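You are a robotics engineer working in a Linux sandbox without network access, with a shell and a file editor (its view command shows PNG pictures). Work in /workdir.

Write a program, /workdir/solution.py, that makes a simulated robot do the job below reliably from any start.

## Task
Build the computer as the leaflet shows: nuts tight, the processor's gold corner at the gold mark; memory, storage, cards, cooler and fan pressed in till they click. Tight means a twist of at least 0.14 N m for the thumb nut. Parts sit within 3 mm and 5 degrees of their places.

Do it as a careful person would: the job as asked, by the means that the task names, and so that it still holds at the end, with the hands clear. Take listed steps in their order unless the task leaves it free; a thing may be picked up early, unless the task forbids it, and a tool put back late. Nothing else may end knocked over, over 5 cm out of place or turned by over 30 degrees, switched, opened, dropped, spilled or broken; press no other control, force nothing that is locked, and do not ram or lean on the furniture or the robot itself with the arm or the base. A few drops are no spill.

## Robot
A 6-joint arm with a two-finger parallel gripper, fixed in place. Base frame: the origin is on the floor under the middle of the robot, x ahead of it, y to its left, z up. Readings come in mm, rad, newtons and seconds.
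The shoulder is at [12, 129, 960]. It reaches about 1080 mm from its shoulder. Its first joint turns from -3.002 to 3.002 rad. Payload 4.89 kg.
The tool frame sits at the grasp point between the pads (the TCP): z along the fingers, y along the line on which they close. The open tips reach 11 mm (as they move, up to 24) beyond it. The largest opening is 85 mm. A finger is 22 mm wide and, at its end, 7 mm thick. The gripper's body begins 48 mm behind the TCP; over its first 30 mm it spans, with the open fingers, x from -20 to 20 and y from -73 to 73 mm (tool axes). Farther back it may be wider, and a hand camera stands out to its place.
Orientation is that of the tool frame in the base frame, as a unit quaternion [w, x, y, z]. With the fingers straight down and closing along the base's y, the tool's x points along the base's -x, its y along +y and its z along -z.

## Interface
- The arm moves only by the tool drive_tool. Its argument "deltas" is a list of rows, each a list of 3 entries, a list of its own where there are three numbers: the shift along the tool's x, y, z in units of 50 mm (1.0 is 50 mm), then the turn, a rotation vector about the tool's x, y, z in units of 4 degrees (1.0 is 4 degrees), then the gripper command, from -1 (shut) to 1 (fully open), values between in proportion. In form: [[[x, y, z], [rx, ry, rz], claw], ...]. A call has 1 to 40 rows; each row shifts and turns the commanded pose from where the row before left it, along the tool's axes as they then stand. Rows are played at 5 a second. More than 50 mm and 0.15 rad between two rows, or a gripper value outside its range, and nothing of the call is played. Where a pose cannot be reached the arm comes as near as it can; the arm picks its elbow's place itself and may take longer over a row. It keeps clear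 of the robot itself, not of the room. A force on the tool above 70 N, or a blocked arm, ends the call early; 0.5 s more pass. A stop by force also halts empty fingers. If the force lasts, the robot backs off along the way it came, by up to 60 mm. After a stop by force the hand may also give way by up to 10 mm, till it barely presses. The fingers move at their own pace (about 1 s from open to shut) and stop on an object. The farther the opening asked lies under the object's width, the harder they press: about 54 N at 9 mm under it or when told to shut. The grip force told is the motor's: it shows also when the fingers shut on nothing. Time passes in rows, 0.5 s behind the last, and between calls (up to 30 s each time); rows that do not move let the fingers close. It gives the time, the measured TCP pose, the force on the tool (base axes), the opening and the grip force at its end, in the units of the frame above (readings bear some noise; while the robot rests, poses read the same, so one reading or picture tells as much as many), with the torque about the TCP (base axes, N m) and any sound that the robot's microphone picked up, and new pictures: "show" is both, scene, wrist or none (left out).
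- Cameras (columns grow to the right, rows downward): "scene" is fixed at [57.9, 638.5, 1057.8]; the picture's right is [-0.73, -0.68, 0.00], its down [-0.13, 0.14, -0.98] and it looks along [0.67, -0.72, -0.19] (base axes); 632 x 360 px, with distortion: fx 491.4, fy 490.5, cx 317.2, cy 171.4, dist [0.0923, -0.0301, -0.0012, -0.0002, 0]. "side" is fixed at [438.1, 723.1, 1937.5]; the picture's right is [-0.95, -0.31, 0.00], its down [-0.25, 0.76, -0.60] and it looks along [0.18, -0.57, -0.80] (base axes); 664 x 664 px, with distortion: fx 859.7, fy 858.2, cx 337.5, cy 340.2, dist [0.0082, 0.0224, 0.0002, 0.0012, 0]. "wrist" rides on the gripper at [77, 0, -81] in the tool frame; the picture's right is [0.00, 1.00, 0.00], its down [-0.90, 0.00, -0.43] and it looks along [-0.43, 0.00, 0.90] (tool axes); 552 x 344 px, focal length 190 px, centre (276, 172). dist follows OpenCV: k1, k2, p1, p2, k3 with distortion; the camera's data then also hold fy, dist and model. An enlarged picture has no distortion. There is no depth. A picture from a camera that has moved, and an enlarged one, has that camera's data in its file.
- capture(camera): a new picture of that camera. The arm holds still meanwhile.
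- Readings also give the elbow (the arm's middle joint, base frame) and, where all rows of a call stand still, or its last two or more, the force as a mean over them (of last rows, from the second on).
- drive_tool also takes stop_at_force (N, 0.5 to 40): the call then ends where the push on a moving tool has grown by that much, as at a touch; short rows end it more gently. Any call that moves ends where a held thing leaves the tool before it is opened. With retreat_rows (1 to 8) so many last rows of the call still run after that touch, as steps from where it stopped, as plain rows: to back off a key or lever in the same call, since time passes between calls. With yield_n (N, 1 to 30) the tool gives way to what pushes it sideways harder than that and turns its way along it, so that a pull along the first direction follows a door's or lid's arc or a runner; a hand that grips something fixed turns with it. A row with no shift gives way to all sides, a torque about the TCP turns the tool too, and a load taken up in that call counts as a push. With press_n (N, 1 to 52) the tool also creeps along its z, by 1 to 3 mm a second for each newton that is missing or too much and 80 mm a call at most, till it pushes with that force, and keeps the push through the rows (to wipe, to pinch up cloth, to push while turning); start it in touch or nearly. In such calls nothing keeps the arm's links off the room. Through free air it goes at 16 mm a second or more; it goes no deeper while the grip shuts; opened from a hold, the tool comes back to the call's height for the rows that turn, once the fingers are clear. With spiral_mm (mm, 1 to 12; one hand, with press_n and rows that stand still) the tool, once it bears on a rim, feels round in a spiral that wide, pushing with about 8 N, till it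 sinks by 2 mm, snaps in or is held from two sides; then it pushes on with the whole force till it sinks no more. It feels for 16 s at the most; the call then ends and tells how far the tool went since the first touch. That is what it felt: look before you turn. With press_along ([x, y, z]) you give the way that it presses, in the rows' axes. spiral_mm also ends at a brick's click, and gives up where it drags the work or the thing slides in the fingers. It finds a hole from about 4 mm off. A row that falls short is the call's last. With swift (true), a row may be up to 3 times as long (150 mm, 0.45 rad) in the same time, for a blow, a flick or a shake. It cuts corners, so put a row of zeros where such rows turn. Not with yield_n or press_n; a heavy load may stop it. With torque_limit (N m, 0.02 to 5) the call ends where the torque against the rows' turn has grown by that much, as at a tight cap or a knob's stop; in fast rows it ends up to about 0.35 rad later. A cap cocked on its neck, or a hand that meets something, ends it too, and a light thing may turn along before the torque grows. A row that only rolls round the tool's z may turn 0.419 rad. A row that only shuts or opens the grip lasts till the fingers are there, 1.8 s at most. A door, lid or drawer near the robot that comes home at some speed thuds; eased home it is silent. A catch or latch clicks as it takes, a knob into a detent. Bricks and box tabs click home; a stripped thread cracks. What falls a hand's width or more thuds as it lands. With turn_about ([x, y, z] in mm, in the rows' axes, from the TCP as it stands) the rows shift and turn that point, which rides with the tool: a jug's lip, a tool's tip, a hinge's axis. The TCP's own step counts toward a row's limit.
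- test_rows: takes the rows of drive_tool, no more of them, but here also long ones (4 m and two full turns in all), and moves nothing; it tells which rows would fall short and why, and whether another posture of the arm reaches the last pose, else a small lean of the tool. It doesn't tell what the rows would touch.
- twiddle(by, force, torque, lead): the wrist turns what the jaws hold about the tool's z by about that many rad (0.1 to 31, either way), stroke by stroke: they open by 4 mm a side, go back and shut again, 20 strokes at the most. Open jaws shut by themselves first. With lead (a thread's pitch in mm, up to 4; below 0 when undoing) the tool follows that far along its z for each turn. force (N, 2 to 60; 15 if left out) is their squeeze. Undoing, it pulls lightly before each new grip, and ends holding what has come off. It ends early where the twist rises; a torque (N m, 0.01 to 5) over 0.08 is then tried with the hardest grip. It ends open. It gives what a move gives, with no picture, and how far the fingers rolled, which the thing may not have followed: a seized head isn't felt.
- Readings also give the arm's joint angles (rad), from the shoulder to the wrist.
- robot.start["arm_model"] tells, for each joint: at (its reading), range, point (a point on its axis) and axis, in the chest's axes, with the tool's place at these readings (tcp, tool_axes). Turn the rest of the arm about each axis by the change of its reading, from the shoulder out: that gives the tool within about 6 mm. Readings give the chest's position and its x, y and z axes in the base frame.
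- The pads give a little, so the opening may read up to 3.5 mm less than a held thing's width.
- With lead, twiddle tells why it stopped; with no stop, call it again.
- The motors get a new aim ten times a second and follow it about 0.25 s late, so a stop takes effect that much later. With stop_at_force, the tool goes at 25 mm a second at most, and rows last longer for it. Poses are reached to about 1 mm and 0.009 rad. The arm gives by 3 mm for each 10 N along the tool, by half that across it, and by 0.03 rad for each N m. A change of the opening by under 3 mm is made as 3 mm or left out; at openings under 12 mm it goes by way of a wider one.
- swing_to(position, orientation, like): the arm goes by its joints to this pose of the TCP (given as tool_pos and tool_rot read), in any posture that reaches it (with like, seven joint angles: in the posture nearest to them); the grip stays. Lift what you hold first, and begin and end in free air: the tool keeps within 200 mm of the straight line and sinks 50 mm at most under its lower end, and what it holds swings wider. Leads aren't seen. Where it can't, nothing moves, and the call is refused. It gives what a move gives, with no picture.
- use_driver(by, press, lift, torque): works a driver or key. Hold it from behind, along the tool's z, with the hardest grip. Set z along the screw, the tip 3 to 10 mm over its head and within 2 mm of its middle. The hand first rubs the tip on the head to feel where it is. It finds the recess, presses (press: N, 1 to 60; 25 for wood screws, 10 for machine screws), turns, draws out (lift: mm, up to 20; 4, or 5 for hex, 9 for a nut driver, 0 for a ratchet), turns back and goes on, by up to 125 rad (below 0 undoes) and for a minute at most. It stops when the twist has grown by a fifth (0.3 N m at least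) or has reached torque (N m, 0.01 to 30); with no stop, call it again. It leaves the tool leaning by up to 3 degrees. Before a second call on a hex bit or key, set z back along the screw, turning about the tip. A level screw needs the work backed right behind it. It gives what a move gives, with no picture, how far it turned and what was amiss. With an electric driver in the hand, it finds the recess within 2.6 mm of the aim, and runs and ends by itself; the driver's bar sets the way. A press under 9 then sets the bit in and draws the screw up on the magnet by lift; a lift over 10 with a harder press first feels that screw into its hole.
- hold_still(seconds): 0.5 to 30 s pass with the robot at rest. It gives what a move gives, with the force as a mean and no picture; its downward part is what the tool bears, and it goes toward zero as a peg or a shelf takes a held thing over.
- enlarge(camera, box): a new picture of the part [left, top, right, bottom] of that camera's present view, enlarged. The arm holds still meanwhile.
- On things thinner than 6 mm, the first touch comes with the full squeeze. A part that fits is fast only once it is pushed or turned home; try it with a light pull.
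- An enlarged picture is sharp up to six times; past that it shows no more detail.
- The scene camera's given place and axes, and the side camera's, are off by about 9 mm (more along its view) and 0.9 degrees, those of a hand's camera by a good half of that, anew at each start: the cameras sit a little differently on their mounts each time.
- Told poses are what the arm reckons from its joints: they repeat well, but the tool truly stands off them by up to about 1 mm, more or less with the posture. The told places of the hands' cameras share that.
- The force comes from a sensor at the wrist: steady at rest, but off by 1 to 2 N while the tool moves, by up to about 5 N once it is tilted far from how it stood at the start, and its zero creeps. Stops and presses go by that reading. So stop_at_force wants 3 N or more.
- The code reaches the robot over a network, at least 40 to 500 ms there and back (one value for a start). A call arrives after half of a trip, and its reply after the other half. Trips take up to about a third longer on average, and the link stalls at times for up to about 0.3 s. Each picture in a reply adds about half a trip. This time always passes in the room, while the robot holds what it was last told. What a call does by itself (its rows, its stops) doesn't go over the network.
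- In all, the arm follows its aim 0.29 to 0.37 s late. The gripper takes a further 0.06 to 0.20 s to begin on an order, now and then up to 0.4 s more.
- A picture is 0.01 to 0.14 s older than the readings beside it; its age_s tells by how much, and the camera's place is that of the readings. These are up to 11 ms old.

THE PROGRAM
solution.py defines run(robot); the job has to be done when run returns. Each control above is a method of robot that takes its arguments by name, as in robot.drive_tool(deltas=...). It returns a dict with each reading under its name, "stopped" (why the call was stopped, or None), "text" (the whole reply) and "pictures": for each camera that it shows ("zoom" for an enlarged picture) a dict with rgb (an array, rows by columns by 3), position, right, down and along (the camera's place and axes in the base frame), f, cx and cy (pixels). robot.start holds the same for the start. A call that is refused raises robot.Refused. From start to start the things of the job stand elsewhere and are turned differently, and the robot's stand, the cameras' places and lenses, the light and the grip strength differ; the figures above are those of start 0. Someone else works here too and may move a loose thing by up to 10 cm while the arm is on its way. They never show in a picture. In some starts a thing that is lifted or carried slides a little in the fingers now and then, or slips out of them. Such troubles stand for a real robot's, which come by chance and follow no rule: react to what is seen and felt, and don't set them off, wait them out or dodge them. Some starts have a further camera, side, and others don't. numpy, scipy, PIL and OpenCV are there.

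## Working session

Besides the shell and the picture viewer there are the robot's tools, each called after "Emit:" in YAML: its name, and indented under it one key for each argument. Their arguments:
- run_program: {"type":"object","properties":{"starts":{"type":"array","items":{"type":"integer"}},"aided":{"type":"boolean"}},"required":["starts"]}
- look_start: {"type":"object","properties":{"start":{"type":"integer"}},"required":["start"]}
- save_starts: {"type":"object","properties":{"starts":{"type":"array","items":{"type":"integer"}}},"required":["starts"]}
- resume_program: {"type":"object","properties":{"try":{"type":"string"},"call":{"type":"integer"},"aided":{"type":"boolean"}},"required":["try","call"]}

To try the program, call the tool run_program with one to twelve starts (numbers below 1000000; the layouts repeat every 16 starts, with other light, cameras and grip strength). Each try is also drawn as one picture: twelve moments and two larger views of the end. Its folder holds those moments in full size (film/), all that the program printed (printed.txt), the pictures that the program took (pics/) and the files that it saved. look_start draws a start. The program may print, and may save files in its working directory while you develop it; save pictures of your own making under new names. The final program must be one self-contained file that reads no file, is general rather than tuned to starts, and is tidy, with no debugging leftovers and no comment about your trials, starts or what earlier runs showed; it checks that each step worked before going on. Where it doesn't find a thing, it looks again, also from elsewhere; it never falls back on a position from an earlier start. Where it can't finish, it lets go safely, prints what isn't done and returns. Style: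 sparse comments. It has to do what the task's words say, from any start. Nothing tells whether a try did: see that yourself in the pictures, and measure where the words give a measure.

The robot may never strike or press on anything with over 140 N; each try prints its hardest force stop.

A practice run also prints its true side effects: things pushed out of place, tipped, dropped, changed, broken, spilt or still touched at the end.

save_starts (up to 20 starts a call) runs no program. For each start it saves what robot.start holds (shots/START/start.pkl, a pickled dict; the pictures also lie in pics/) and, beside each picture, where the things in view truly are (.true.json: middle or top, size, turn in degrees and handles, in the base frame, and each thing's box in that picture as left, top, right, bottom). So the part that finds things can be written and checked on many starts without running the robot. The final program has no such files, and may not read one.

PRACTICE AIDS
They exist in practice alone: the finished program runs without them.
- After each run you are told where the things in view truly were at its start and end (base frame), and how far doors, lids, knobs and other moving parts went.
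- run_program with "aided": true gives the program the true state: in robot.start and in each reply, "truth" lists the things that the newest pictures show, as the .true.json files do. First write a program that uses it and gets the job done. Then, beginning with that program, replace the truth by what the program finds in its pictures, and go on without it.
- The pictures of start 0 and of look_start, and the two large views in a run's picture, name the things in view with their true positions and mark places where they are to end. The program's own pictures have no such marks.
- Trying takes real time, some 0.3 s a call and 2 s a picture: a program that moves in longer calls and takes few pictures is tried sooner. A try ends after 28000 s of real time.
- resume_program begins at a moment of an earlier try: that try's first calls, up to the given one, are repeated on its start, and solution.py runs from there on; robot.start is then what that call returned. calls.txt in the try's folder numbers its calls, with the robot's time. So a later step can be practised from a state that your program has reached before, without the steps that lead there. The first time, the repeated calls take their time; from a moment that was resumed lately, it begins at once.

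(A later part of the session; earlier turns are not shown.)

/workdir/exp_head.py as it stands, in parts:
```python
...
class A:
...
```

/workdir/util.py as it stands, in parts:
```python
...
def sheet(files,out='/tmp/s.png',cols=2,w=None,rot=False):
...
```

```bash
cd /workdir; d=$(ls -d runs/*|tail -1); grep -vE '^(\.\.\.|fing|  |elbow|chest|joint)' $d/printed.txt | tr -d ',' | cut -c1-150
```

```text
go [ 600. -100. 1000.] -> [599.8 -100.0 999.4] None [-0.429 0.154 0.0 1.778 1.936 1.571 -0.429] [-0.7 -0.1 0.1] 85.3
go [700. -50. 850.] -> [699.2 -49.9 850.2] None [-0.288 0.525 0.0 1.689 2.215 1.573 -0.288] [-0.7 -0.3 0.7] 85.3
zero 5.0 [699.0 -50.2 850.5] [0.001 0.0 1.0 0.0] [-0.4 -0.1 0.5] [-0.01 -0.08 0.0] 85.3 0.1 
zero 5.9 [699.0 -50.1 850.5] [0.001 0.0 1.0 0.0] [-0.5 0.0 0.7] [-0.02 -0.09 -0.01] 85.3 0.1 
zero 6.8 [699.0 -50.1 850.5] [0.001 0.0 1.0 0.0] [-0.6 -0.1 0.3] [0.0 -0.1 0.0] 85.3 0.1 
zero 7.7 [699.0 -50.1 850.5] [0.001 0.0 1.0 0.0] [-0.5 0.4 0.6] [-0.06 -0.09 0.0] 85.3 0.0 
hold [699.0 -50.1 850.5] [0.001 0.0 1.0 0.0] [-0.7 -0.1 0.7] [0.01 -0.12 0.0]
hold [699.0 -50.2 850.5] [0.001 0.0 1.0 0.0] [-0.5 0.0 0.7] [-0.02 -0.08 0.0]
x-0.2 11.7 [699.0 -50.1 850.5] [0.001 0.0 1.0 0.0] [-0.5 -0.1 0.4] [0.0 -0.09 0.0] 85.3 0.0 
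x-0.2 12.6 [699.0 -50.1 850.5] [0.001 0.0 1.0 0.0] [-0.2 0.1 0.1] [-0.03 -0.04 0.0] 85.3 0.1 
x-0.2 13.5 [699.0 -50.2 850.5] [0.001 0.0 1.0 0.0] [-0.5 -0.3 0.4] [0.03 -0.1 0.0] 85.3 0.1 
x-0.2 14.4 [699.0 -50.1 850.5] [0.001 0.0 1.0 0.0] [-0.5 -0.3 0.6] [0.02 -0.09 0.0] 85.3 0.0 
x-0.2 15.3 [699.0 -50.2 850.5] [0.001 0.0 1.0 0.0] [-0.7 0.2 0.8] [-0.04 -0.12 -0.01] 85.3 0.0 
x-0.2 16.2 [699.0 -50.1 850.5] [0.001 0.0 1.0 0.0] [-0.3 -0.4 0.7] [0.04 -0.07 0.0] 85.3 0.0 
y+0.5 17.1 [698.2 -49.4 850.5] [0.002 0.0 1.0 0.0] [-0.6 -0.2 0.6] [0.01 -0.1 0.0] 85.3 0.1 
y+0.5 18.0 [698.1 -49.4 850.4] [0.001 0.0 1.0 0.0] [-0.3 -0.1 0.2] [0.0 -0.05 0.0] 85.3 0.1 
y+0.5 18.9 [698.9 -48.6 850.4] [0.001 0.0 1.0 0.0] [-0.8 -0.3 -0.2] [0.03 -0.13 0.0] 85.3 0.0 
y+0.5 19.8 [698.3 -47.7 850.5] [0.002 0.0 1.0 0.0] [-0.4 0.0 -0.1] [0.0 -0.06 -0.01] 85.3 0.0 
y+0.5 20.7 [698.3 -47.7 850.4] [0.001 0.0 1.0 0.0] [-0.3 -0.2 0.3] [0.02 -0.05 0.0] 85.3 0.1 
y+0.5 21.6 [698.3 -47.7 850.4] [0.001 0.0 1.0 0.0] [-0.1 0.0 0.3] [0.0 -0.03 0.0] 85.3 0.0 
z-10 22.5 [698.9 -47.1 840.1] [0.001 0.0 1.0 0.0] [-0.4 0.1 0.6] [-0.02 -0.06 0.0] 85.3 0.1 
z+10 23.5 [698.5 -47.2 850.5] [0.002 0.0 1.0 0.0] [-0.7 -0.3 0.2] [0.04 -0.11 -0.01] 85.3 0.1 
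z-10 24.4 [698.8 -47.2 840.3] [0.001 0.0 1.0 0.0] [-0.3 0.5 0.4] [-0.08 -0.05 0.0] 85.3 0.1 
z+10 25.3 [698.4 -47.2 850.5] [0.002 0.0 1.0 0.0] [-1.2 -0.1 0.0] [0.0 -0.18 -0.02] 85.3 0.0 
z-10 26.2 [698.7 -47.2 840.3] [0.001 0.0 1.0 0.0] [-0.6 -0.2 0.7] [0.03 -0.09 -0.01] 85.3 0.0 
z+10 27.1 [698.5 -47.1 850.6] [0.002 0.0 1.0 0.0] [-0.1 -0.1 0.0] [0.01 -0.03 -0.03] 85.3 0.0 
z-10s 28.8 [698.6 -47.2 840.2] [0.001 0.0 1.0 0.0] [-0.3 -0.1 0.2] [0.01 -0.05 0.01] 85.3 0.1 
z+10s 30.5 [698.3 -47.0 850.3] [0.002 0.0 1.0 0.0] [-0.7 0.1 -0.2] [-0.03 -0.11 -0.02] 85.3 0.1 
z-10s 32.2 [698.4 -46.8 839.9] [0.001 0.0 1.0 0.0] [-0.3 0.2 0.2] [-0.04 -0.05 0.0] 85.3 0.1 
z+10s 33.9 [698.1 -46.8 849.8] [0.002 0.0 1.0 0.0] [-0.6 -0.4 0.0] [0.03 -0.09 -0.02] 85.3 0.0 
z-10s 35.6 [697.9 -46.9 840.1] [0.001 0.0 1.0 0.0] [-0.4 0.2 0.5] [-0.04 -0.07 -0.01] 85.3 0.2 
z+10s 37.3 [698.1 -47.0 850.3] [0.002 0.0 1.0 0.0] [-0.5 0.4 0.3] [-0.07 -0.07 -0.02] 85.3 0.1 
rz.1 38.1 [698.0 -46.9 850.1] [0.001 0.0 1.0 0.0] [-0.6 0.1 0.2] [-0.03 -0.08 -0.02] 85.3 0.0 
rz.1 39.1 [698.0 -46.9 850.1] [0.001 0.0 1.0 0.0] [-0.7 0.4 0.3] [-0.07 -0.12 -0.02] 85.3 0.1 
rz.1 40.0 [698.0 -46.9 850.1] [0.001 0.0 1.0 0.0] [-0.8 0.4 0.4] [-0.06 -0.13 -0.02] 85.3 0.0 
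rz.1 40.9 [698.0 -46.9 850.1] [0.001 0.005 1.0 0.0] [-0.6 -0.1 0.2] [0.0 -0.11 -0.02] 85.3 0.0 
rz.1 41.9 [698.0 -46.9 850.1] [0.001 0.004 1.0 0.0] [-0.1 -0.1 0.0] [0.01 -0.03 -0.02] 85.3 0.1 
y+80 43.1 [698.7 33.4 850.3] [0.001 0.004 1.0 -0.001] [-0.5 0.0 0.7] [0.0 -0.1 -0.01] 85.3 0.0 
y-80 44.4 [698.6 -47.1 850.3] [0.001 0.005 1.0 0.0] [-0.7 0.2 -0.2] [-0.03 -0.1 -0.01] 85.3 0.0 
y+80 45.6 [699.0 33.0 850.5] [-0.002 0.005 1.0 0.0] [-0.7 -0.5 0.1] [0.06 -0.12 -0.01] 85.3 0.0 
y-80 46.7 [698.0 -47.4 850.5] [-0.002 0.005 1.0 0.002] [-0.6 0.0 0.4] [-0.01 -0.09 -0.02] 85.3 0.0 
y+80 47.8 [698.9 33.7 850.4] [-0.002 0.005 1.0 -0.001] [-0.3 -0.2 -0.1] [0.03 -0.06 -0.01] 85.3 0.1 
y-80 49.1 [698.7 -47.6 850.7] [-0.002 0.005 1.0 0.001] [-0.2 0.3 0.1] [-0.05 -0.02 -0.01] 85.3 0.0 
grip85 50.0 [698.7 -47.2 850.9] [-0.002 0.005 1.0 0.0] [-0.2 -0.3 0.8] [0.03 -0.03 -0.02] 85.3 0.2 
touch 54.5 [698.7 -46.8 761.8] [-0.002 0.005 1.0 0.0] [-0.6 0.0 1.3] [0.0 -0.09 -0.01] 85.3 0.2 stopped in row 20: the force o
up 55.8 [698.5 -46.7 777.2] [-0.002 0.005 1.0 0.0] [-0.6 -0.1 0.0] [0.01 -0.09 -0.03] 85.3 0.0 
grip70 56.9 [698.5 -46.7 777.3] [-0.002 0.005 1.0 0.0] [-0.5 0.0 0.1] [0.0 -0.08 -0.03] 70.4 0.0 
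touch 58.3 [697.8 -47.2 767.2] [-0.002 0.005 1.0 0.0] [-0.5 0.3 1.4] [-0.08 -0.1 -0.01] 70.4 1.1 stopped in row 4: the force on
up 59.6 [698.4 -46.6 782.2] [-0.002 0.005 1.0 0.0] [-0.4 0.2 0.1] [-0.02 -0.05 -0.03] 70.4 0.1 
grip55 60.9 [698.3 -46.7 782.4] [-0.002 0.005 1.0 0.0] [-0.7 -0.3 0.3] [0.04 -0.09 -0.03] 55.2 0.2 
touch 62.3 [698.7 -46.8 771.1] [-0.002 0.005 1.0 0.0] [-0.1 0.3 0.9] [-0.05 -0.04 0.0] 55.2 0.5 stopped in row 4: the force on
up 63.6 [698.4 -46.9 785.9] [-0.002 0.005 1.0 0.0] [-0.4 0.5 0.2] [-0.08 -0.05 -0.02] 55.2 0.1 
grip40 64.9 [698.4 -46.9 785.9] [-0.002 0.005 1.0 0.0] [-0.8 0.5 -0.2] [-0.07 -0.12 -0.02] 40.5 0.1 
touch 66.5 [698.8 -47.0 773.7] [-0.002 0.005 1.0 0.0] [-0.1 0.4 0.8] [-0.07 -0.03 -0.01] 40.5 0.3 stopped in row 5: the force on
up 67.8 [698.3 -46.9 788.8] [-0.002 0.005 1.0 0.0] [-0.7 0.2 -0.3] [-0.03 -0.1 -0.02] 40.5 0.1 
grip25 69.1 [698.3 -46.8 788.8] [-0.002 0.005 1.0 0.0] [-0.6 -0.4 -0.3] [0.04 -0.1 -0.02] 25.2 0.0 
touch 70.5 [698.5 -47.0 775.0] [-0.002 0.005 1.0 0.0] [-0.2 0.4 0.5] [-0.05 -0.03 -0.01] 25.2 0.1 stopped in row 5: the force on
up 71.8 [698.2 -46.9 790.1] [-0.001 0.005 1.0 0.0] [-0.6 0.2 -0.2] [-0.03 -0.09 -0.02] 25.2 0.0 
grip15 72.9 [698.2 -46.9 790.0] [-0.002 0.005 1.0 0.0] [-0.5 0.0 0.2] [-0.01 -0.09 -0.02] 15.3 0.1 
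touch 74.5 [698.6 -47.2 775.4] [-0.001 0.005 1.0 0.0] [0.0 0.2 0.9] [-0.04 -0.05 0.0] 15.3 0.1 stopped in row 5: the force on
up 75.8 [698.3 -47.1 790.1] [-0.001 0.005 1.0 0.0] [-0.3 0.3 0.3] [-0.04 -0.05 -0.02] 15.3 0.0 
grip8 76.9 [698.4 -47.1 790.0] [-0.001 0.005 1.0 0.0] [-0.2 0.4 0.1] [-0.05 -0.03 -0.03] 8.8 0.1 
touch 78.5 [698.5 -47.4 775.2] [-0.001 0.005 1.0 0.0] [-0.1 -0.2 0.7] [0.02 -0.06 0.0] 8.8 0.0 stopped in row 5: the force on
up 79.8 [698.3 -47.1 790.1] [-0.001 0.005 1.0 0.0] [-0.6 0.6 -0.3] [-0.1 -0.09 -0.01] 8.8 0.0 
grip0 80.9 [698.3 -47.1 790.1] [-0.001 0.005 1.0 0.0] [-0.3 0.2 0.0] [-0.04 -0.05 -0.01] 0.0 48.3 
touch 82.5 [698.4 -47.1 775.0] [-0.001 0.005 1.0 0.0] [-0.3 0.4 1.1] [-0.07 -0.07 -0.01] 0.0 48.4 stopped in row 5: the force on
up 83.8 [698.4 -47.2 789.9] [-0.001 0.005 1.0 0.0] [-0.6 -0.2 0.1] [0.04 -0.1 -0.01] 0.0 47.9 
slow 88.0 [698.5 -47.3 775.0] [-0.001 0.005 1.0 0.0] [-0.9 0.0 0.5] [-0.01 -0.14 -0.02] 0.0 48.7 stopped in row 18: the force o
press5 89.5 [698.5 -47.3 775.0] [0.0 0.005 1.0 0.0] [-2.3 0.3 5.2] [-0.02 -0.14 0.0] 0.0 47.8 
press10 91.0 [698.5 -47.3 775.0] [0.001 0.005 1.0 0.0] [-3.6 0.6 9.6] [-0.01 -0.17 -0.01] 0.0 49.9 
press20 92.5 [698.4 -47.3 775.0] [0.001 0.005 1.0 0.0] [-4.9 1.3 18.9] [0.03 0.18 0.0] 0.0 49.6 
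press30 94.0 [698.5 -47.3 775.0] [0.001 0.005 1.0 0.0] [-10.8 2.6 31.4] [-0.04 -0.18 -0.02] 0.0 48.3 
press45 95.5 [698.4 -47.3 775.0] [0.002 0.005 1.0 0.0] [-10.6 2.0 45.1] [0.23 0.6 -0.04] 0.0 47.5 
time: 95.5
tool_pos: [698.4 -47.3 775.0]
tool_rot: [0.002 0.005 1.0 0.0]
ft_force: [-10.6 2.0 45.1]
mean force: [-11.96 2.89 42.36]
wrist_torque: [0.23 0.6 -0.04]
width: 0.0
grip_force: 47.5
stops so far: 1 the hardest at 70 N
zero 96.4 [698.5 -47.3 775.0] [0.001 0.005 1.0 0.0] [-14.7 3.5 46.2] [-0.02 -0.14 -0.03] 0.0 48.8 
zero 97.3 [698.5 -47.3 775.0] [0.001 0.005 1.0 0.0] [-15.6 3.8 46.3] [-0.02 -0.21 -0.02] 0.0 47.9 
up 99.3 [698.3 -47.3 785.5] [-0.001 0.005 1.0 0.0] [-0.7 0.4 -0.3] [-0.06 -0.1 -0.02] 0.0 47.6 
hard 101.4 [698.6 -47.0 775.0] [-0.001 0.005 1.0 0.0] [-0.4 -0.1 0.4] [0.02 -0.06 0.0] 0.0 48.1 stopped in row 8: the force on
time: 101.4
tool_pos: [698.6 -47.0 775.0]
tool_rot: [-0.001 0.005 1.0 0.0]
ft_force: [-0.4 -0.1 0.4]
wrist_torque: [0.02 -0.06 0.0]
width: 0.0
grip_force: 48.1
stops so far: 2 the hardest at 70 N
stopped in row 8: the force on the tool passed its limit at 70 N (the readings are from after the stop); the commanded pose is now the measured one
zero 102.2 [698.6 -47.0 775.0] [-0.001 0.005 1.0 0.0] [-0.5 -0.1 -0.1] [0.0 -0.11 0.0] 0.0 48.0 
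zero 103.1 [698.6 -47.0 775.0] [-0.001 0.005 1.0 0.0] [0.1 -0.1 0.2] [0.0 -0.02 -0.01] 0.0 48.0 
up 104.4 [698.3 -47.1 850.5] [-0.001 0.005 1.0 0.0] [-0.7 -0.6 -0.2] [0.08 -0.11 -0.02] 0.0 47.8 
grip0 105.3 [698.4 -47.1 850.2] [-0.001 0.005 1.0 0.0] [-0.7 -0.4 -0.4] [0.05 -0.1 -0.02] 0.0 47.9 
grip13 106.6 [698.4 -47.1 850.2] [-0.001 0.005 1.0 0.0] [-0.5 -0.2 -0.2] [0.02 -0.08 -0.02] 12.7 0.1 
grip21 108.1 [698.4 -47.1 850.2] [-0.001 0.005 1.0 0.0] [-0.6 -0.2 -0.5] [0.03 -0.09 -0.01] 20.9 0.1 
grip45 109.6 [698.4 -47.1 850.2] [-0.001 0.005 1.0 0.0] [-0.5 -0.2 -0.1] [0.02 -0.07 -0.01] 44.8 0.1 
grip85 111.3 [698.4 -47.1 850.2] [-0.001 0.005 1.0 0.0] [-0.5 -0.4 -0.3] [0.05 -0.07 -0.02] 84.8 0.1 
```

```bash
cd /workdir
python3 - <<'EOF'
from util import *
import glob
from scipy.spatial.transform import Rotation as Rot
L=[];A=[]
for i in range(16):
    s=pickle.load(open(f'shots/{i}/start.pkl','rb')); p=s['pictures']['wrist']; q=s['tool_rot']
    R=Rot.from_quat([q[1],q[2],q[3],q[0]]).as_matrix()
    L.append(R.T@(p['position']-s['tool_pos'])); A.append(R.T@np.stack([p['right'],p['down'],p['along']],1))
print(np.mean(L,0),np.std(L,0)); print(np.mean(A,0).round(5),np.std(A,0).round(5))
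print(pickle.load(open('shots/3/start.pkl','rb'))['arm_model'])
d='runs/005_start10/'
sheet([d+'fing%d.png'%w for w in (0,13,45,85)],'/tmp/a.png',w=552)
EOF
```

```text
[ 7.70756339e+01 -5.18220040e-02 -8.16913601e+01] [0.42716763 0.4555358  0.1438064 ]
[[ 8.0000e-05 -9.0288e-01 -4.2989e-01]
 [ 1.0000e+00  4.0000e-05  1.1000e-04]
 [-6.0000e-05 -4.2989e-01  9.0288e-01]] [[0.00072 0.00051 0.00106]
 [0.      0.00056 0.00107]
 [0.00096 0.00106 0.00051]]
{'at': [-1.15209, -0.12444, 0.0, 1.93086, 1.80676, 1.57115, -1.15314], 'range': [[-2.96706, 2.96706], [-1.65806, 1.95477], [0.0, 0.0], [0.03491, 2.86234], [-1.15192, 4.76475], [-2.96706, 2.96706], [-3.05433, 3.05433]], 'point': [[60.0, 0.0, 0.0], [186.1, 56.1, 0.0], [186.1, 56.1, 0.0], [44.9, 51.1, 421.7], [199.9, -297.2, 330.2], [316.0, -245.5, 330.2], [356.6, -337.0, 230.3]], 'axis': [[0.0, 0.0, 1.0], [0.9136, 0.4066, 0.0], [0.0, 0.0, 0.0], [0.9136, 0.4066, 0.0], [-0.9136, -0.4066, 0.0], [-0.4066, 0.9136, -0.0004], [-0.0002, -0.0006, -1.0]], 'slides': [False, False, False, False, False, False, False], 'tcp': [356.6, -337.0, 88.2], 'tool_axes': [[-1.0, -0.0012, 0.0002], [-0.0012, 1.0, -0.0006], [-0.0002, -0.0006, -1.0]]}
```

View /tmp/a.png

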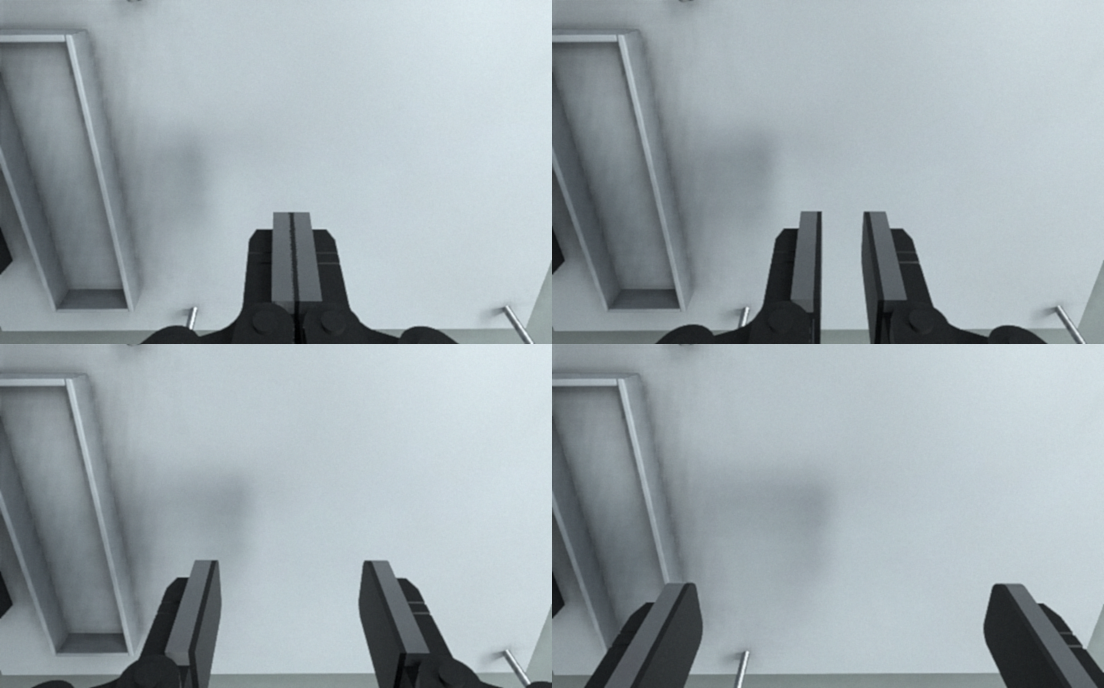

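```bash
mkdir -p /workdir/src; cd /workdir; cat > src/a_base.py <<'EOF'
"""Builds the computer of the leaflet. Lengths are in mm, angles in rad, poses are 4x4 matrices."""
import cv2
import numpy as np
from scipy.spatial.transform import Rotation

X, Y, Z = np.eye(3)
DEG = np.pi / 180


class Failed(Exception):
    """A step that could not be done."""


def unit(v):
    return v / np.linalg.norm(v, axis=-1, keepdims=True)


def pose(p=(0, 0, 0), rotation=None):
    T = np.eye(4)
    T[:3, 3] = p
    if rotation is not None:
        T[:3, :3] = rotation
    return T


def shift(x=0.0, y=0.0, z=0.0):
    return pose((x, y, z))


def turn(axis, angle=1.0):
    return pose(rotation=Rotation.from_rotvec(np.asarray(axis, float) * angle).as_matrix())


def flat(x, y, z, yaw):
    return shift(x, y, z) @ turn(Z, yaw)


def inv(T):
    return pose(-T[:3, :3].T @ T[:3, 3], T[:3, :3].T)


def apply(T, points):
    return np.asarray(points, float) @ T[:3, :3].T + T[:3, 3]


def nudge(six):
    return pose(six[:3], Rotation.from_rotvec(six[3:]).as_matrix())


def as_six(T):
    return np.r_[T[:3, 3], Rotation.from_matrix(T[:3, :3]).as_rotvec()]


def yaw_of(T):
    return np.arctan2(T[1, 0], T[0, 0])


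def wrap(angle, period=2 * np.pi):
    return (angle + period / 2) % period - period / 2


def gap(A, B):
    """Distance and angle between two poses."""
    d = as_six(inv(A) @ B)
    return np.linalg.norm(d[:3]), np.linalg.norm(d[3:])


def raised(T, height):
    return shift(z=height) @ T


def blend(A, B, t):
    rotation = A[:3, :3] @ Rotation.from_rotvec(as_six(inv(A) @ B)[3:] * t).as_matrix()
    return pose(A[:3, 3] * (1 - t) + B[:3, 3] * t, rotation)


EOF
cat > src/b_vision.py <<'EOF'
# ---------------------------------------------------------------- edge models

class Shape:
    """Edge samples of a part, and the boxes that hide them."""

    def __init__(self, step=2.0):
        self.step = step
        self.points, self.tangents, self.bulge = np.zeros((0, 3)), np.zeros((0, 3)), np.zeros(0)
        self.low, self.high = np.zeros((0, 3)), np.zeros((0, 3))

    def add(self, points, tangents, bulge=0.0):
        self.points = np.vstack([self.points, points])
        self.tangents = np.vstack([self.tangents, np.broadcast_to(tangents, points.shape)])
        self.bulge = np.r_[self.bulge, np.full(len(points), bulge)]
        return self

    def line(self, a, b, bulge=0.0):
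        a, b = np.array(a, float), np.array(b, float)
        length = np.linalg.norm(b - a)
        if length > 2.5:
            t = np.linspace(1 / length, 1 - 1 / length, max(2, int(length / self.step)))
            self.add(a + t[:, None] * (b - a), (b - a) / length, bulge)
        return self

    def loop(self, corners):
        for a, b in zip(corners, corners[1:] + corners[:1]):
            self.line(a, b)
        return self

    def rect(self, x0, x1, y0, y1, z):
        return self.loop([(x0, y0, z), (x1, y0, z), (x1, y1, z), (x0, y1, z)])

    def circle(self, centre, radius, u=X, v=Y):
        a = np.linspace(0, 2 * np.pi, max(16, int(2 * np.pi * radius / self.step)), endpoint=False)[:, None]
        return self.add(centre + radius * (np.cos(a) * u + np.sin(a) * v), np.cos(a) * v - np.sin(a) * u)

    def solid(self, x0, x1, y0, y1, z0, z1):
        self.low = np.vstack([self.low, (x0, y0, z0)])
        self.high = np.vstack([self.high, (x1, y1, z1)])
        return self

    def box(self, x0, x1, y0, y1, z0, z1, foot=True):
        self.rect(x0, x1, y0, y1, z1)
        if foot:
            self.rect(x0, x1, y0, y1, z0)
        for x in (x0, x1):
            for y in (y0, y1):
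                self.line((x, y, z0), (x, y, z1))
        return self.solid(x0, x1, y0, y1, z0, z1)

    def rod(self, x, y, z0, z1, radius):
        for bulge in (radius, -radius):
            self.line((x, y, z0), (x, y, z1), bulge)
        return self

    def drum(self, x, y, z0, z1, radius, foot=True):
        self.rod(x, y, z0, z1, radius).circle((x, y, z1), radius)
        if foot:
            self.circle((x, y, z0), radius)
        for a in np.radians([15, 35, 55, 75]):
            dx, dy = radius * np.cos(a), radius * np.sin(a)
            self.solid(x - dx, x + dx, y - dy, y + dy, z0, z1)
        return self

    def hides(self, eye, points, margin=-0.15):
        """Which of the points are out of sight from the eye, all in the shape's frame."""
        if not len(self.low) or not len(points):
            return np.zeros(len(points), bool)
        ray = (points - eye)[:, None, :]
        ray = np.where(np.abs(ray) < 1e-9, 1e-9, ray)
        a, b = (self.low - margin - eye) / ray, (self.high + margin - eye) / ray
        near, far = np.minimum(a, b).max(2), np.maximum(a, b).min(2)
        return ((near < far) & (near < 1) & (far > 0)).any(1)


class View:
    """A picture with its camera. The mount is the correction of the camera's told place."""

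    def __init__(self, picture, tool, width, mount):
        self.rgb = np.ascontiguousarray(picture['rgb'])
        self.f, self.centre = picture['f'], np.array([picture['cx'], picture['cy']]) - 0.5
        axes = np.stack([picture[k] for k in ('right', 'down', 'along')], 1).astype(float)
        self.told = pose(picture['position'], Rotation.from_matrix(axes).as_matrix())
        self.tool, self.width, self.mount = tool, width, mount
        self.size = np.array(self.rgb.shape[1::-1])
        self.blurred = {}

    @property
    def camera(self):
        return self.told @ self.mount

    def pixels(self, local):
        return self.f * local[..., :2] / np.maximum(local[..., 2:], 1) + self.centre

    def project(self, points):
        return self.pixels(apply(inv(self.camera), points))

    def on_level(self, uv, z):
        camera = self.camera
        uv = (np.asarray(uv, float) - self.centre) / self.f
        ray = np.concatenate([uv, np.ones(uv.shape[:-1] + (1,))], -1) @ camera[:3, :3].T
        return camera[:3, 3] + ray * (z - camera[2, 3]) / ray[..., 2:]

    def inside(self, uv, border=0):
        return ((uv >= border) & (uv <= self.size - 1 - border)).all(-1)

    def sample(self, uv, blur=0.7):
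        """Colours at these pixels, on a scale that lifts the dark ones."""
        if blur not in self.blurred:
            self.blurred[blur] = cv2.GaussianBlur(16 * np.sqrt(self.rgb.astype(np.float32) + 8), (0, 0), blur)
        flat_uv = uv.reshape(-1, 2).astype(np.float32)
        grid = np.zeros((-(-len(flat_uv) // 1024) * 1024, 2), np.float32)
        grid[:len(flat_uv)] = flat_uv
        colours = cv2.remap(self.blurred[blur], grid.reshape(-1, 1024, 2), None, cv2.INTER_LINEAR,
                            borderMode=cv2.BORDER_REPLICATE)
        return colours.reshape(-1, 3)[:len(flat_uv)].reshape(uv.shape[:-1] + (3,))

    def blocked(self, points, others=()):
        """Which points the hand or the other (shape, pose) pairs cover."""
        hidden = np.zeros(len(points), bool)
        for shape, T, margin in [(hand_shape(self.width), self.tool, 0.3)] + [(s, T, -0.1) for s, T in others]:
            back = inv(T)
            hidden |= shape.hides(apply(back, self.camera[:3, 3]), apply(back, points), margin)
        return hidden

    def outline(self, shape, T, others=()):
        """The shape's edge points and tangents that this view should show, in the shape's frame."""
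        eye = apply(inv(T), self.camera[:3, 3])
        side = np.cross(shape.tangents, unit(shape.points - eye))
        slant = np.linalg.norm(side, axis=1)
        points = shape.points + shape.bulge[:, None] * side / np.maximum(slant, 1e-6)[:, None]
        local = apply(inv(self.camera) @ T, points)
        keep = np.flatnonzero(self.inside(self.pixels(local), 4) & (local[:, 2] > 20) & (slant > 0.25))
        keep = keep[~shape.hides(eye, points[keep])]
        keep = keep[~self.blocked(apply(T, points[keep]), others)]
        return points[keep], shape.tangents[keep]

    def edges_near(self, T, points, tangents, reach):
        """Pixel, normal, mm per pixel, and offsets and strengths of the edges that cross each normal."""
        to_camera = inv(self.camera) @ T
        local = apply(to_camera, points)
        uv = self.pixels(local)
        along = unit(self.pixels(apply(to_camera, points + 0.2 * tangents)) - uv)
        normal = along[:, ::-1] * (1, -1)
        scale = local[:, 2] / self.f
        half = int(np.clip(reach / np.median(scale), 3, 60)) + 2
        steps = np.arange(-half, half + 1.0)
        spread = np.linspace(-1, 1, 5)[:, None] * np.clip(0.7 / np.median(scale), 1, 4)
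        profile = self.sample(uv[:, None, None] + steps[:, None, None] * normal[:, None, None]
                              + spread * along[:, None, None]).mean(2)
        slope = np.linalg.norm(profile[:, 2:] - profile[:, :-2], axis=2) / 2
        a, b, c = slope[:, :-2], slope[:, 1:-1], slope[:, 2:]
        peak = (b > a) & (b >= c) & (b > 2.0)
        offset = steps[2:-2] + 0.5 * (a - c) / np.minimum(a - 2 * b + c, -1e-6)
        peak &= self.inside(uv[:, None] + offset[..., None] * normal[:, None], 1.5)
        return uv, normal, scale, offset, np.where(peak, b, 0)


def tip_reach(width):
    return np.interp(width, (0, 15, 25, 40, 55, 70, 85.3), (24.3, 24.6, 24.3, 23.0, 20.4, 16.5, 11.1))


def hand_shape(width):
    hand, half, tip = Shape(), width / 2, tip_reach(width)
    for inner, outer, x, back, front in ((0, 7.5, 11, 38, 0), (7, 14, 9, 45, 13), (2, 30, 19, 70, 42)):
        hand.solid(-x, x, half + inner, half + outer, tip - back, tip - front)
        hand.solid(-x, x, -half - outer, -half - inner, tip - back, tip - front)
    return hand.solid(-20, 20, -50 - half / 2, 50 + half / 2, -78, -46).solid(-38, 38, -42, 42, -160, -70)


PLANAR = (50, 50, 1e-3, 1e-6, 1e-6, 1)
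LEVEL = (50, 50, 2, 1e-6, 1e-6, 1)


class Fit:
    """A shape's pose, fitted to the edges in some views. Slack is how far each of its six coordinates may stray."""

    def __init__(self, shape, T, views, slack=PLANAR, others=(), frame=None):
        self.shape, self.T, self.views, self.others = shape, T, views, others
        self.frame = np.eye(4) if frame is None else frame
        self.start, self.slack = T, np.array(slack, float)
        self.seen, self.support, self.sigma = 0, 0.0, np.full(6, np.inf)

    def measure(self, reach):
        self.marks = []
        for view in self.views:
            points, tangents = view.outline(self.shape, self.T, self.others)
            if len(points):
                self.marks.append((view, points) + view.edges_near(self.T, points, tangents, reach))

    def equations(self, width):
        """Normal equations for the pose (first six) and the camera's mount (last six)."""
        H, g, seen, near = np.zeros((12, 12)), np.zeros(12), 0, 0.0
        for view, points, uv, normal, scale, offset, strength in self.marks:
            to_camera = inv(view.camera) @ self.T
            local = apply(to_camera, points)
            miss = (offset - ((view.pixels(local) - uv) * normal).sum(1)[:, None]) * scale[:, None]
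            spread = np.maximum(width, 0.7 * scale)[:, None]
            weight = strength / (strength + 6) * np.exp(-0.5 * (miss / spread) ** 2)
            rows = np.arange(len(points))
            best = weight.argmax(1)
            miss, weight = miss[rows, best], weight[rows, best]
            pull = np.c_[normal, -(normal * local[:, :2]).sum(1) / local[:, 2]]
            own = pull @ to_camera[:3, :3] @ self.frame[:3, :3]
            J = np.c_[own, np.cross(apply(inv(self.frame), points), own), -pull, -np.cross(local, pull)]
            trust = weight / np.maximum(0.5, 1.5 * scale) ** 2
            H += J.T @ (J * trust[:, None])
            g += J.T @ (miss * trust)
            seen += len(points)
            near += ((np.abs(miss) < np.maximum(0.5, 1.2 * scale)) & (weight > 0.03)).sum()
        self.seen, self.support = seen, near / max(seen, 1)
        strayed = as_six(inv(self.start @ self.frame) @ self.T @ self.frame)
        H[:6, :6] += np.diag(self.slack ** -2)
        g[:6] -= strayed / self.slack ** 2
        return H, g

    def move(self, six):
        self.T = self.T @ self.frame @ nudge(six) @ inv(self.frame)

    def refine(self, widths=(1.0, 0.5, 0.3)):
        for width in widths:
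            self.measure(3 * width + 0.5)
            for _ in range(6):
                H, g = self.equations(width)
                self.move(np.linalg.solve(H[:6, :6], g[:6]))
        self.sigma = np.sqrt(np.diag(np.linalg.inv(H[:6, :6])))
        return self

    def search(self, spans, grain):
        """Moves to the best pose on a grid that reaches spans either way in each of the six coordinates."""
        sights = [(view,) + view.outline(self.shape, self.T, self.others) for view in self.views]
        sights = [s for s in sights if len(s[1]) > 3]
        if not sights:
            return self
        arm = np.sqrt(np.mean(apply(inv(self.frame), np.vstack([s[1] for s in sights])) ** 2) * 3)
        axes = [np.linspace(-s, s, 2 * int(np.ceil(s * (arm if k > 2 else 1) / grain)) + 1)
                for k, s in enumerate(spans)]
        grid = np.stack(np.meshgrid(*axes, indexing='ij'), -1).reshape(-1, 6)
        turns = Rotation.from_rotvec(grid[:, 3:]).as_matrix().astype(np.float32)
        score = np.zeros(len(grid))
        total = sum(len(s[1]) for s in sights)
        for view, points, tangents in sights:
            pick = np.linspace(0, len(points) - 1, min(len(points), 3 + 260 * len(points) // total)).astype(int)
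            to_camera = (inv(view.camera) @ self.T @ self.frame).astype(np.float32)
            points, tangents = apply(inv(self.frame), points[pick]), tangents[pick] @ self.frame[:3, :3]
            blur = round(max(0.8, 0.5 * grain * view.f / np.median(apply(to_camera, points)[:, 2])), 1)
            for i in range(0, len(grid), 1000):
                R = (to_camera[:3, :3] @ turns[i:i + 1000]).transpose(0, 2, 1)
                local = points @ R + apply(to_camera, grid[i:i + 1000, :3])[:, None]
                uv = view.pixels(local)
                normal = unit(view.pixels(local + 0.2 * tangents @ R) - uv)[..., ::-1] * (blur, -blur)
                step = np.linalg.norm(view.sample(uv + normal, blur) - view.sample(uv - normal, blur), axis=2)
                score[i:i + 1000] += (step / (step + 15) * view.inside(uv)).sum(1)
        self.move(grid[score.argmax()])
        return self


def calibrate(fits, mount, widths=(2.0, 1.0, 0.5, 0.3)):
    """Fits the poses and, in place, the mount that their views share."""
    slack = np.array([8, 8, 8, 0.02, 0.02, 0.02])
    for width in widths:
        for fit in fits:
            fit.measure(3 * width + 0.5)
        for _ in range(6):
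            n = 6 * len(fits)
            H, g = np.zeros((n + 6, n + 6)), np.zeros(n + 6)
            for k, fit in enumerate(fits):
                index = np.r_[6 * k:6 * k + 6, n:n + 6]
                part, pull = fit.equations(width)
                H[np.ix_(index, index)] += part
                g[index] += pull
            H[n:, n:] += np.diag(slack ** -2)
            g[n:] -= as_six(mount) / slack ** 2
            step = np.linalg.solve(H, g)
            for k, fit in enumerate(fits):
                fit.move(step[6 * k:6 * k + 6])
            mount[:] = mount @ nudge(step[n:])


EOF
cat > dev.py <<'EOF'
import pickle, glob, sys, os, time, json
from PIL import Image, ImageDraw
from util import sheet
for f in sorted(glob.glob('/workdir/src/[a-y]_*.py')): exec(compile(open(f).read(),f,'exec'))
np.set_printoptions(precision=2,suppress=True,linewidth=160)
def loadmos(f,mount):
    p=pickle.load(open(f,'rb')); return View(p,pose(p['p'],p['R']),85,mount)
def draw(view,items,k=1,others=(),crop=None):
    im=cv2.resize(view.rgb,None,fx=k,fy=k,interpolation=cv2.INTER_CUBIC); allp=[]
    for i,(s,T) in enumerate(items):
        pts,_=view.outline(s,T,list(others)+[it for j,it in enumerate(items) if j!=i])
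        uv=(view.project(apply(T,pts))+0.5)*k-0.5; allp.append(uv)
        for u in uv: cv2.circle(im,tuple(np.round(u*16).astype(int)),12,[(255,0,255),(0,255,255),(255,255,0)][i%3],-1,cv2.LINE_AA,4)
    if crop is not None and len(np.vstack(allp)):
        a=np.vstack(allp); lo=np.maximum(a.min(0)-crop,0).astype(int); hi=(a.max(0)+crop).astype(int); im=im[lo[1]:hi[1],lo[0]:hi[0]]
    return im
def rectify(view,T,x0,x1,y0,y1,s,step=10):
    xs=x0+(np.arange(int((x1-x0)*s))+.5)/s; ys=y1-(np.arange(int((y1-y0)*s))+.5)/s
    Xg,Yg=np.meshgrid(xs,ys); uv=view.project(apply(T,np.stack([Xg,Yg,0*Xg],-1))).astype(np.float32)
    im=Image.fromarray(cv2.remap(view.rgb,uv,None,cv2.INTER_CUBIC)); d=ImageDraw.Draw(im)
    for x in range(int(np.ceil(x0/step))*step,int(x1)+1,step):
        d.text(((x-x0)*s-6,2),str(x),fill='red')
        for y in range(int(np.ceil(y0/step))*step,int(y1)+1,step): d.rectangle([(x-x0)*s-1,(y1-y)*s-1,(x-x0)*s,(y1-y)*s],fill='red')
    for y in range(int(np.ceil(y0/step))*step,int(y1)+1,step): d.text((2,(y1-y)*s-5),str(y),fill='red')
    return np.array(im)
def tri(obs):
    A=np.zeros((3,3));b=np.zeros(3)
    for v,uv in obs:
        c=v.camera; d=unit(c[:3,:3]@np.r_[(np.array(uv)-v.centre)/v.f,1]); M=np.eye(3)-np.outer(d,d); A+=M; b+=M@c[:3,3]
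    return np.linalg.solve(A,b)
EOF
cat > /tmp/t1.py <<'EOF'
from dev import *
mount=np.eye(4); d='runs/004_start10/'
V={os.path.basename(f)[:-4]:loadmos(f,mount) for f in glob.glob(d+'*.pkl')}
for v in list(V.values())[:5]: print(as_six(inv(v.tool)@v.told)*[1,1,1,57.3,57.3,57.3])
b=Shape().rect(-110,110,-105,105,1.6)
for x in(-100,100):
    for y in(-95,95): b.circle((x,y,1.6),3.2)
T=flat(760,324,740,101*DEG)
fs=[]
for n in('boardA','boardB','boardC'):
    f=Fit(b,T,[V[n]],slack=(50,50,20,.03,.03,1)).search((10,10,8,0,0,.02),2).refine((2,1,.5,.3)); print(n,f.T[:3,3],yaw_of(f.T)/DEG,f.support)
f=Fit(b,T,[V[n] for n in('boardA','boardB','boardC','coolC','coolB','fanB')],slack=LEVEL)
calibrate([f],mount,(6,4,2,1,.5,.3)); print(f.T[:3,3],yaw_of(f.T)/DEG,f.support,as_six(mount)*[1,1,1,57.3,57.3,57.3])
pickle.dump((mount,f.T),open('/tmp/cal10.pkl','wb'))
Image.fromarray(rectify(V['boardA'],f.T@shift(z=1.6),-120,120,-115,115,6)).save('/tmp/a.png')
EOF
PYTHONPATH=. python3 /tmp/t1.py
```

```text
Traceback (most recent call last):
  File "/tmp/t1.py", line 1, in <module>
    from dev import *
  File "/workdir/dev.py", line 3, in <module>
    from util import sheet
  File "/workdir/util.py", line 1, in <module>
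    import numpy as np, pickle, cv2, json
ModuleNotFoundError: No module named 'cv2'
```

View /tmp/a.png

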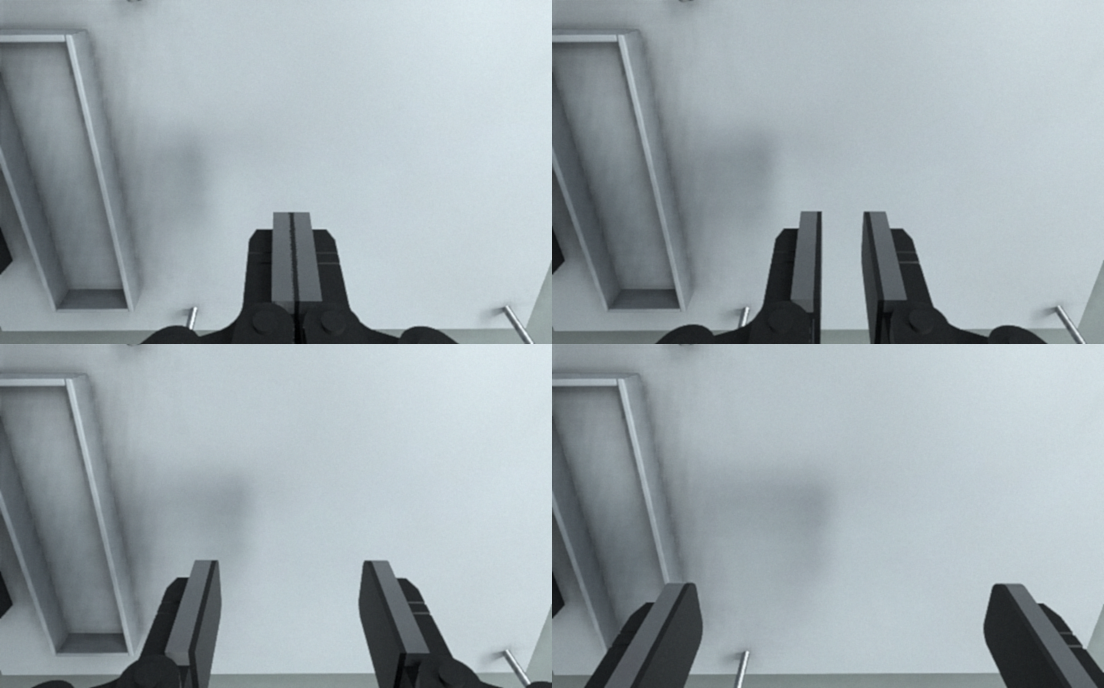

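```bash
cd /workdir; echo $PYTHONPATH; time python3 - < /tmp/t1.py
```

```text
[ 77.3   -0.05 -81.63 -19.84 -20.03  88.48]
[ 77.11  -0.58 -81.33 -19.87 -20.03  88.38]
[ 77.32  -0.1  -81.88 -19.9  -19.93  88.38]
[ 76.96  -0.48 -81.33 -19.96 -20.11  88.38]
[ 76.9    0.28 -81.79 -20.09 -19.84  88.42]
boardA [766.44 327.24 745.4 ] 100.81993407116047 0.7313769751693002
boardB [760.72 327.79 748.78] 100.69874958708601 0.6856540084388185
boardC [755.36 324.44 748.93] 100.66530015523024 0.854251012145749
[759.66 323.41 740.85] 101.02357034141782 0.7639090469279148 [-4.95 -4.63  4.72  0.42  0.17 -0.26]
real	0m4.101s
user	0m3.732s
sys	0m0.541s
```

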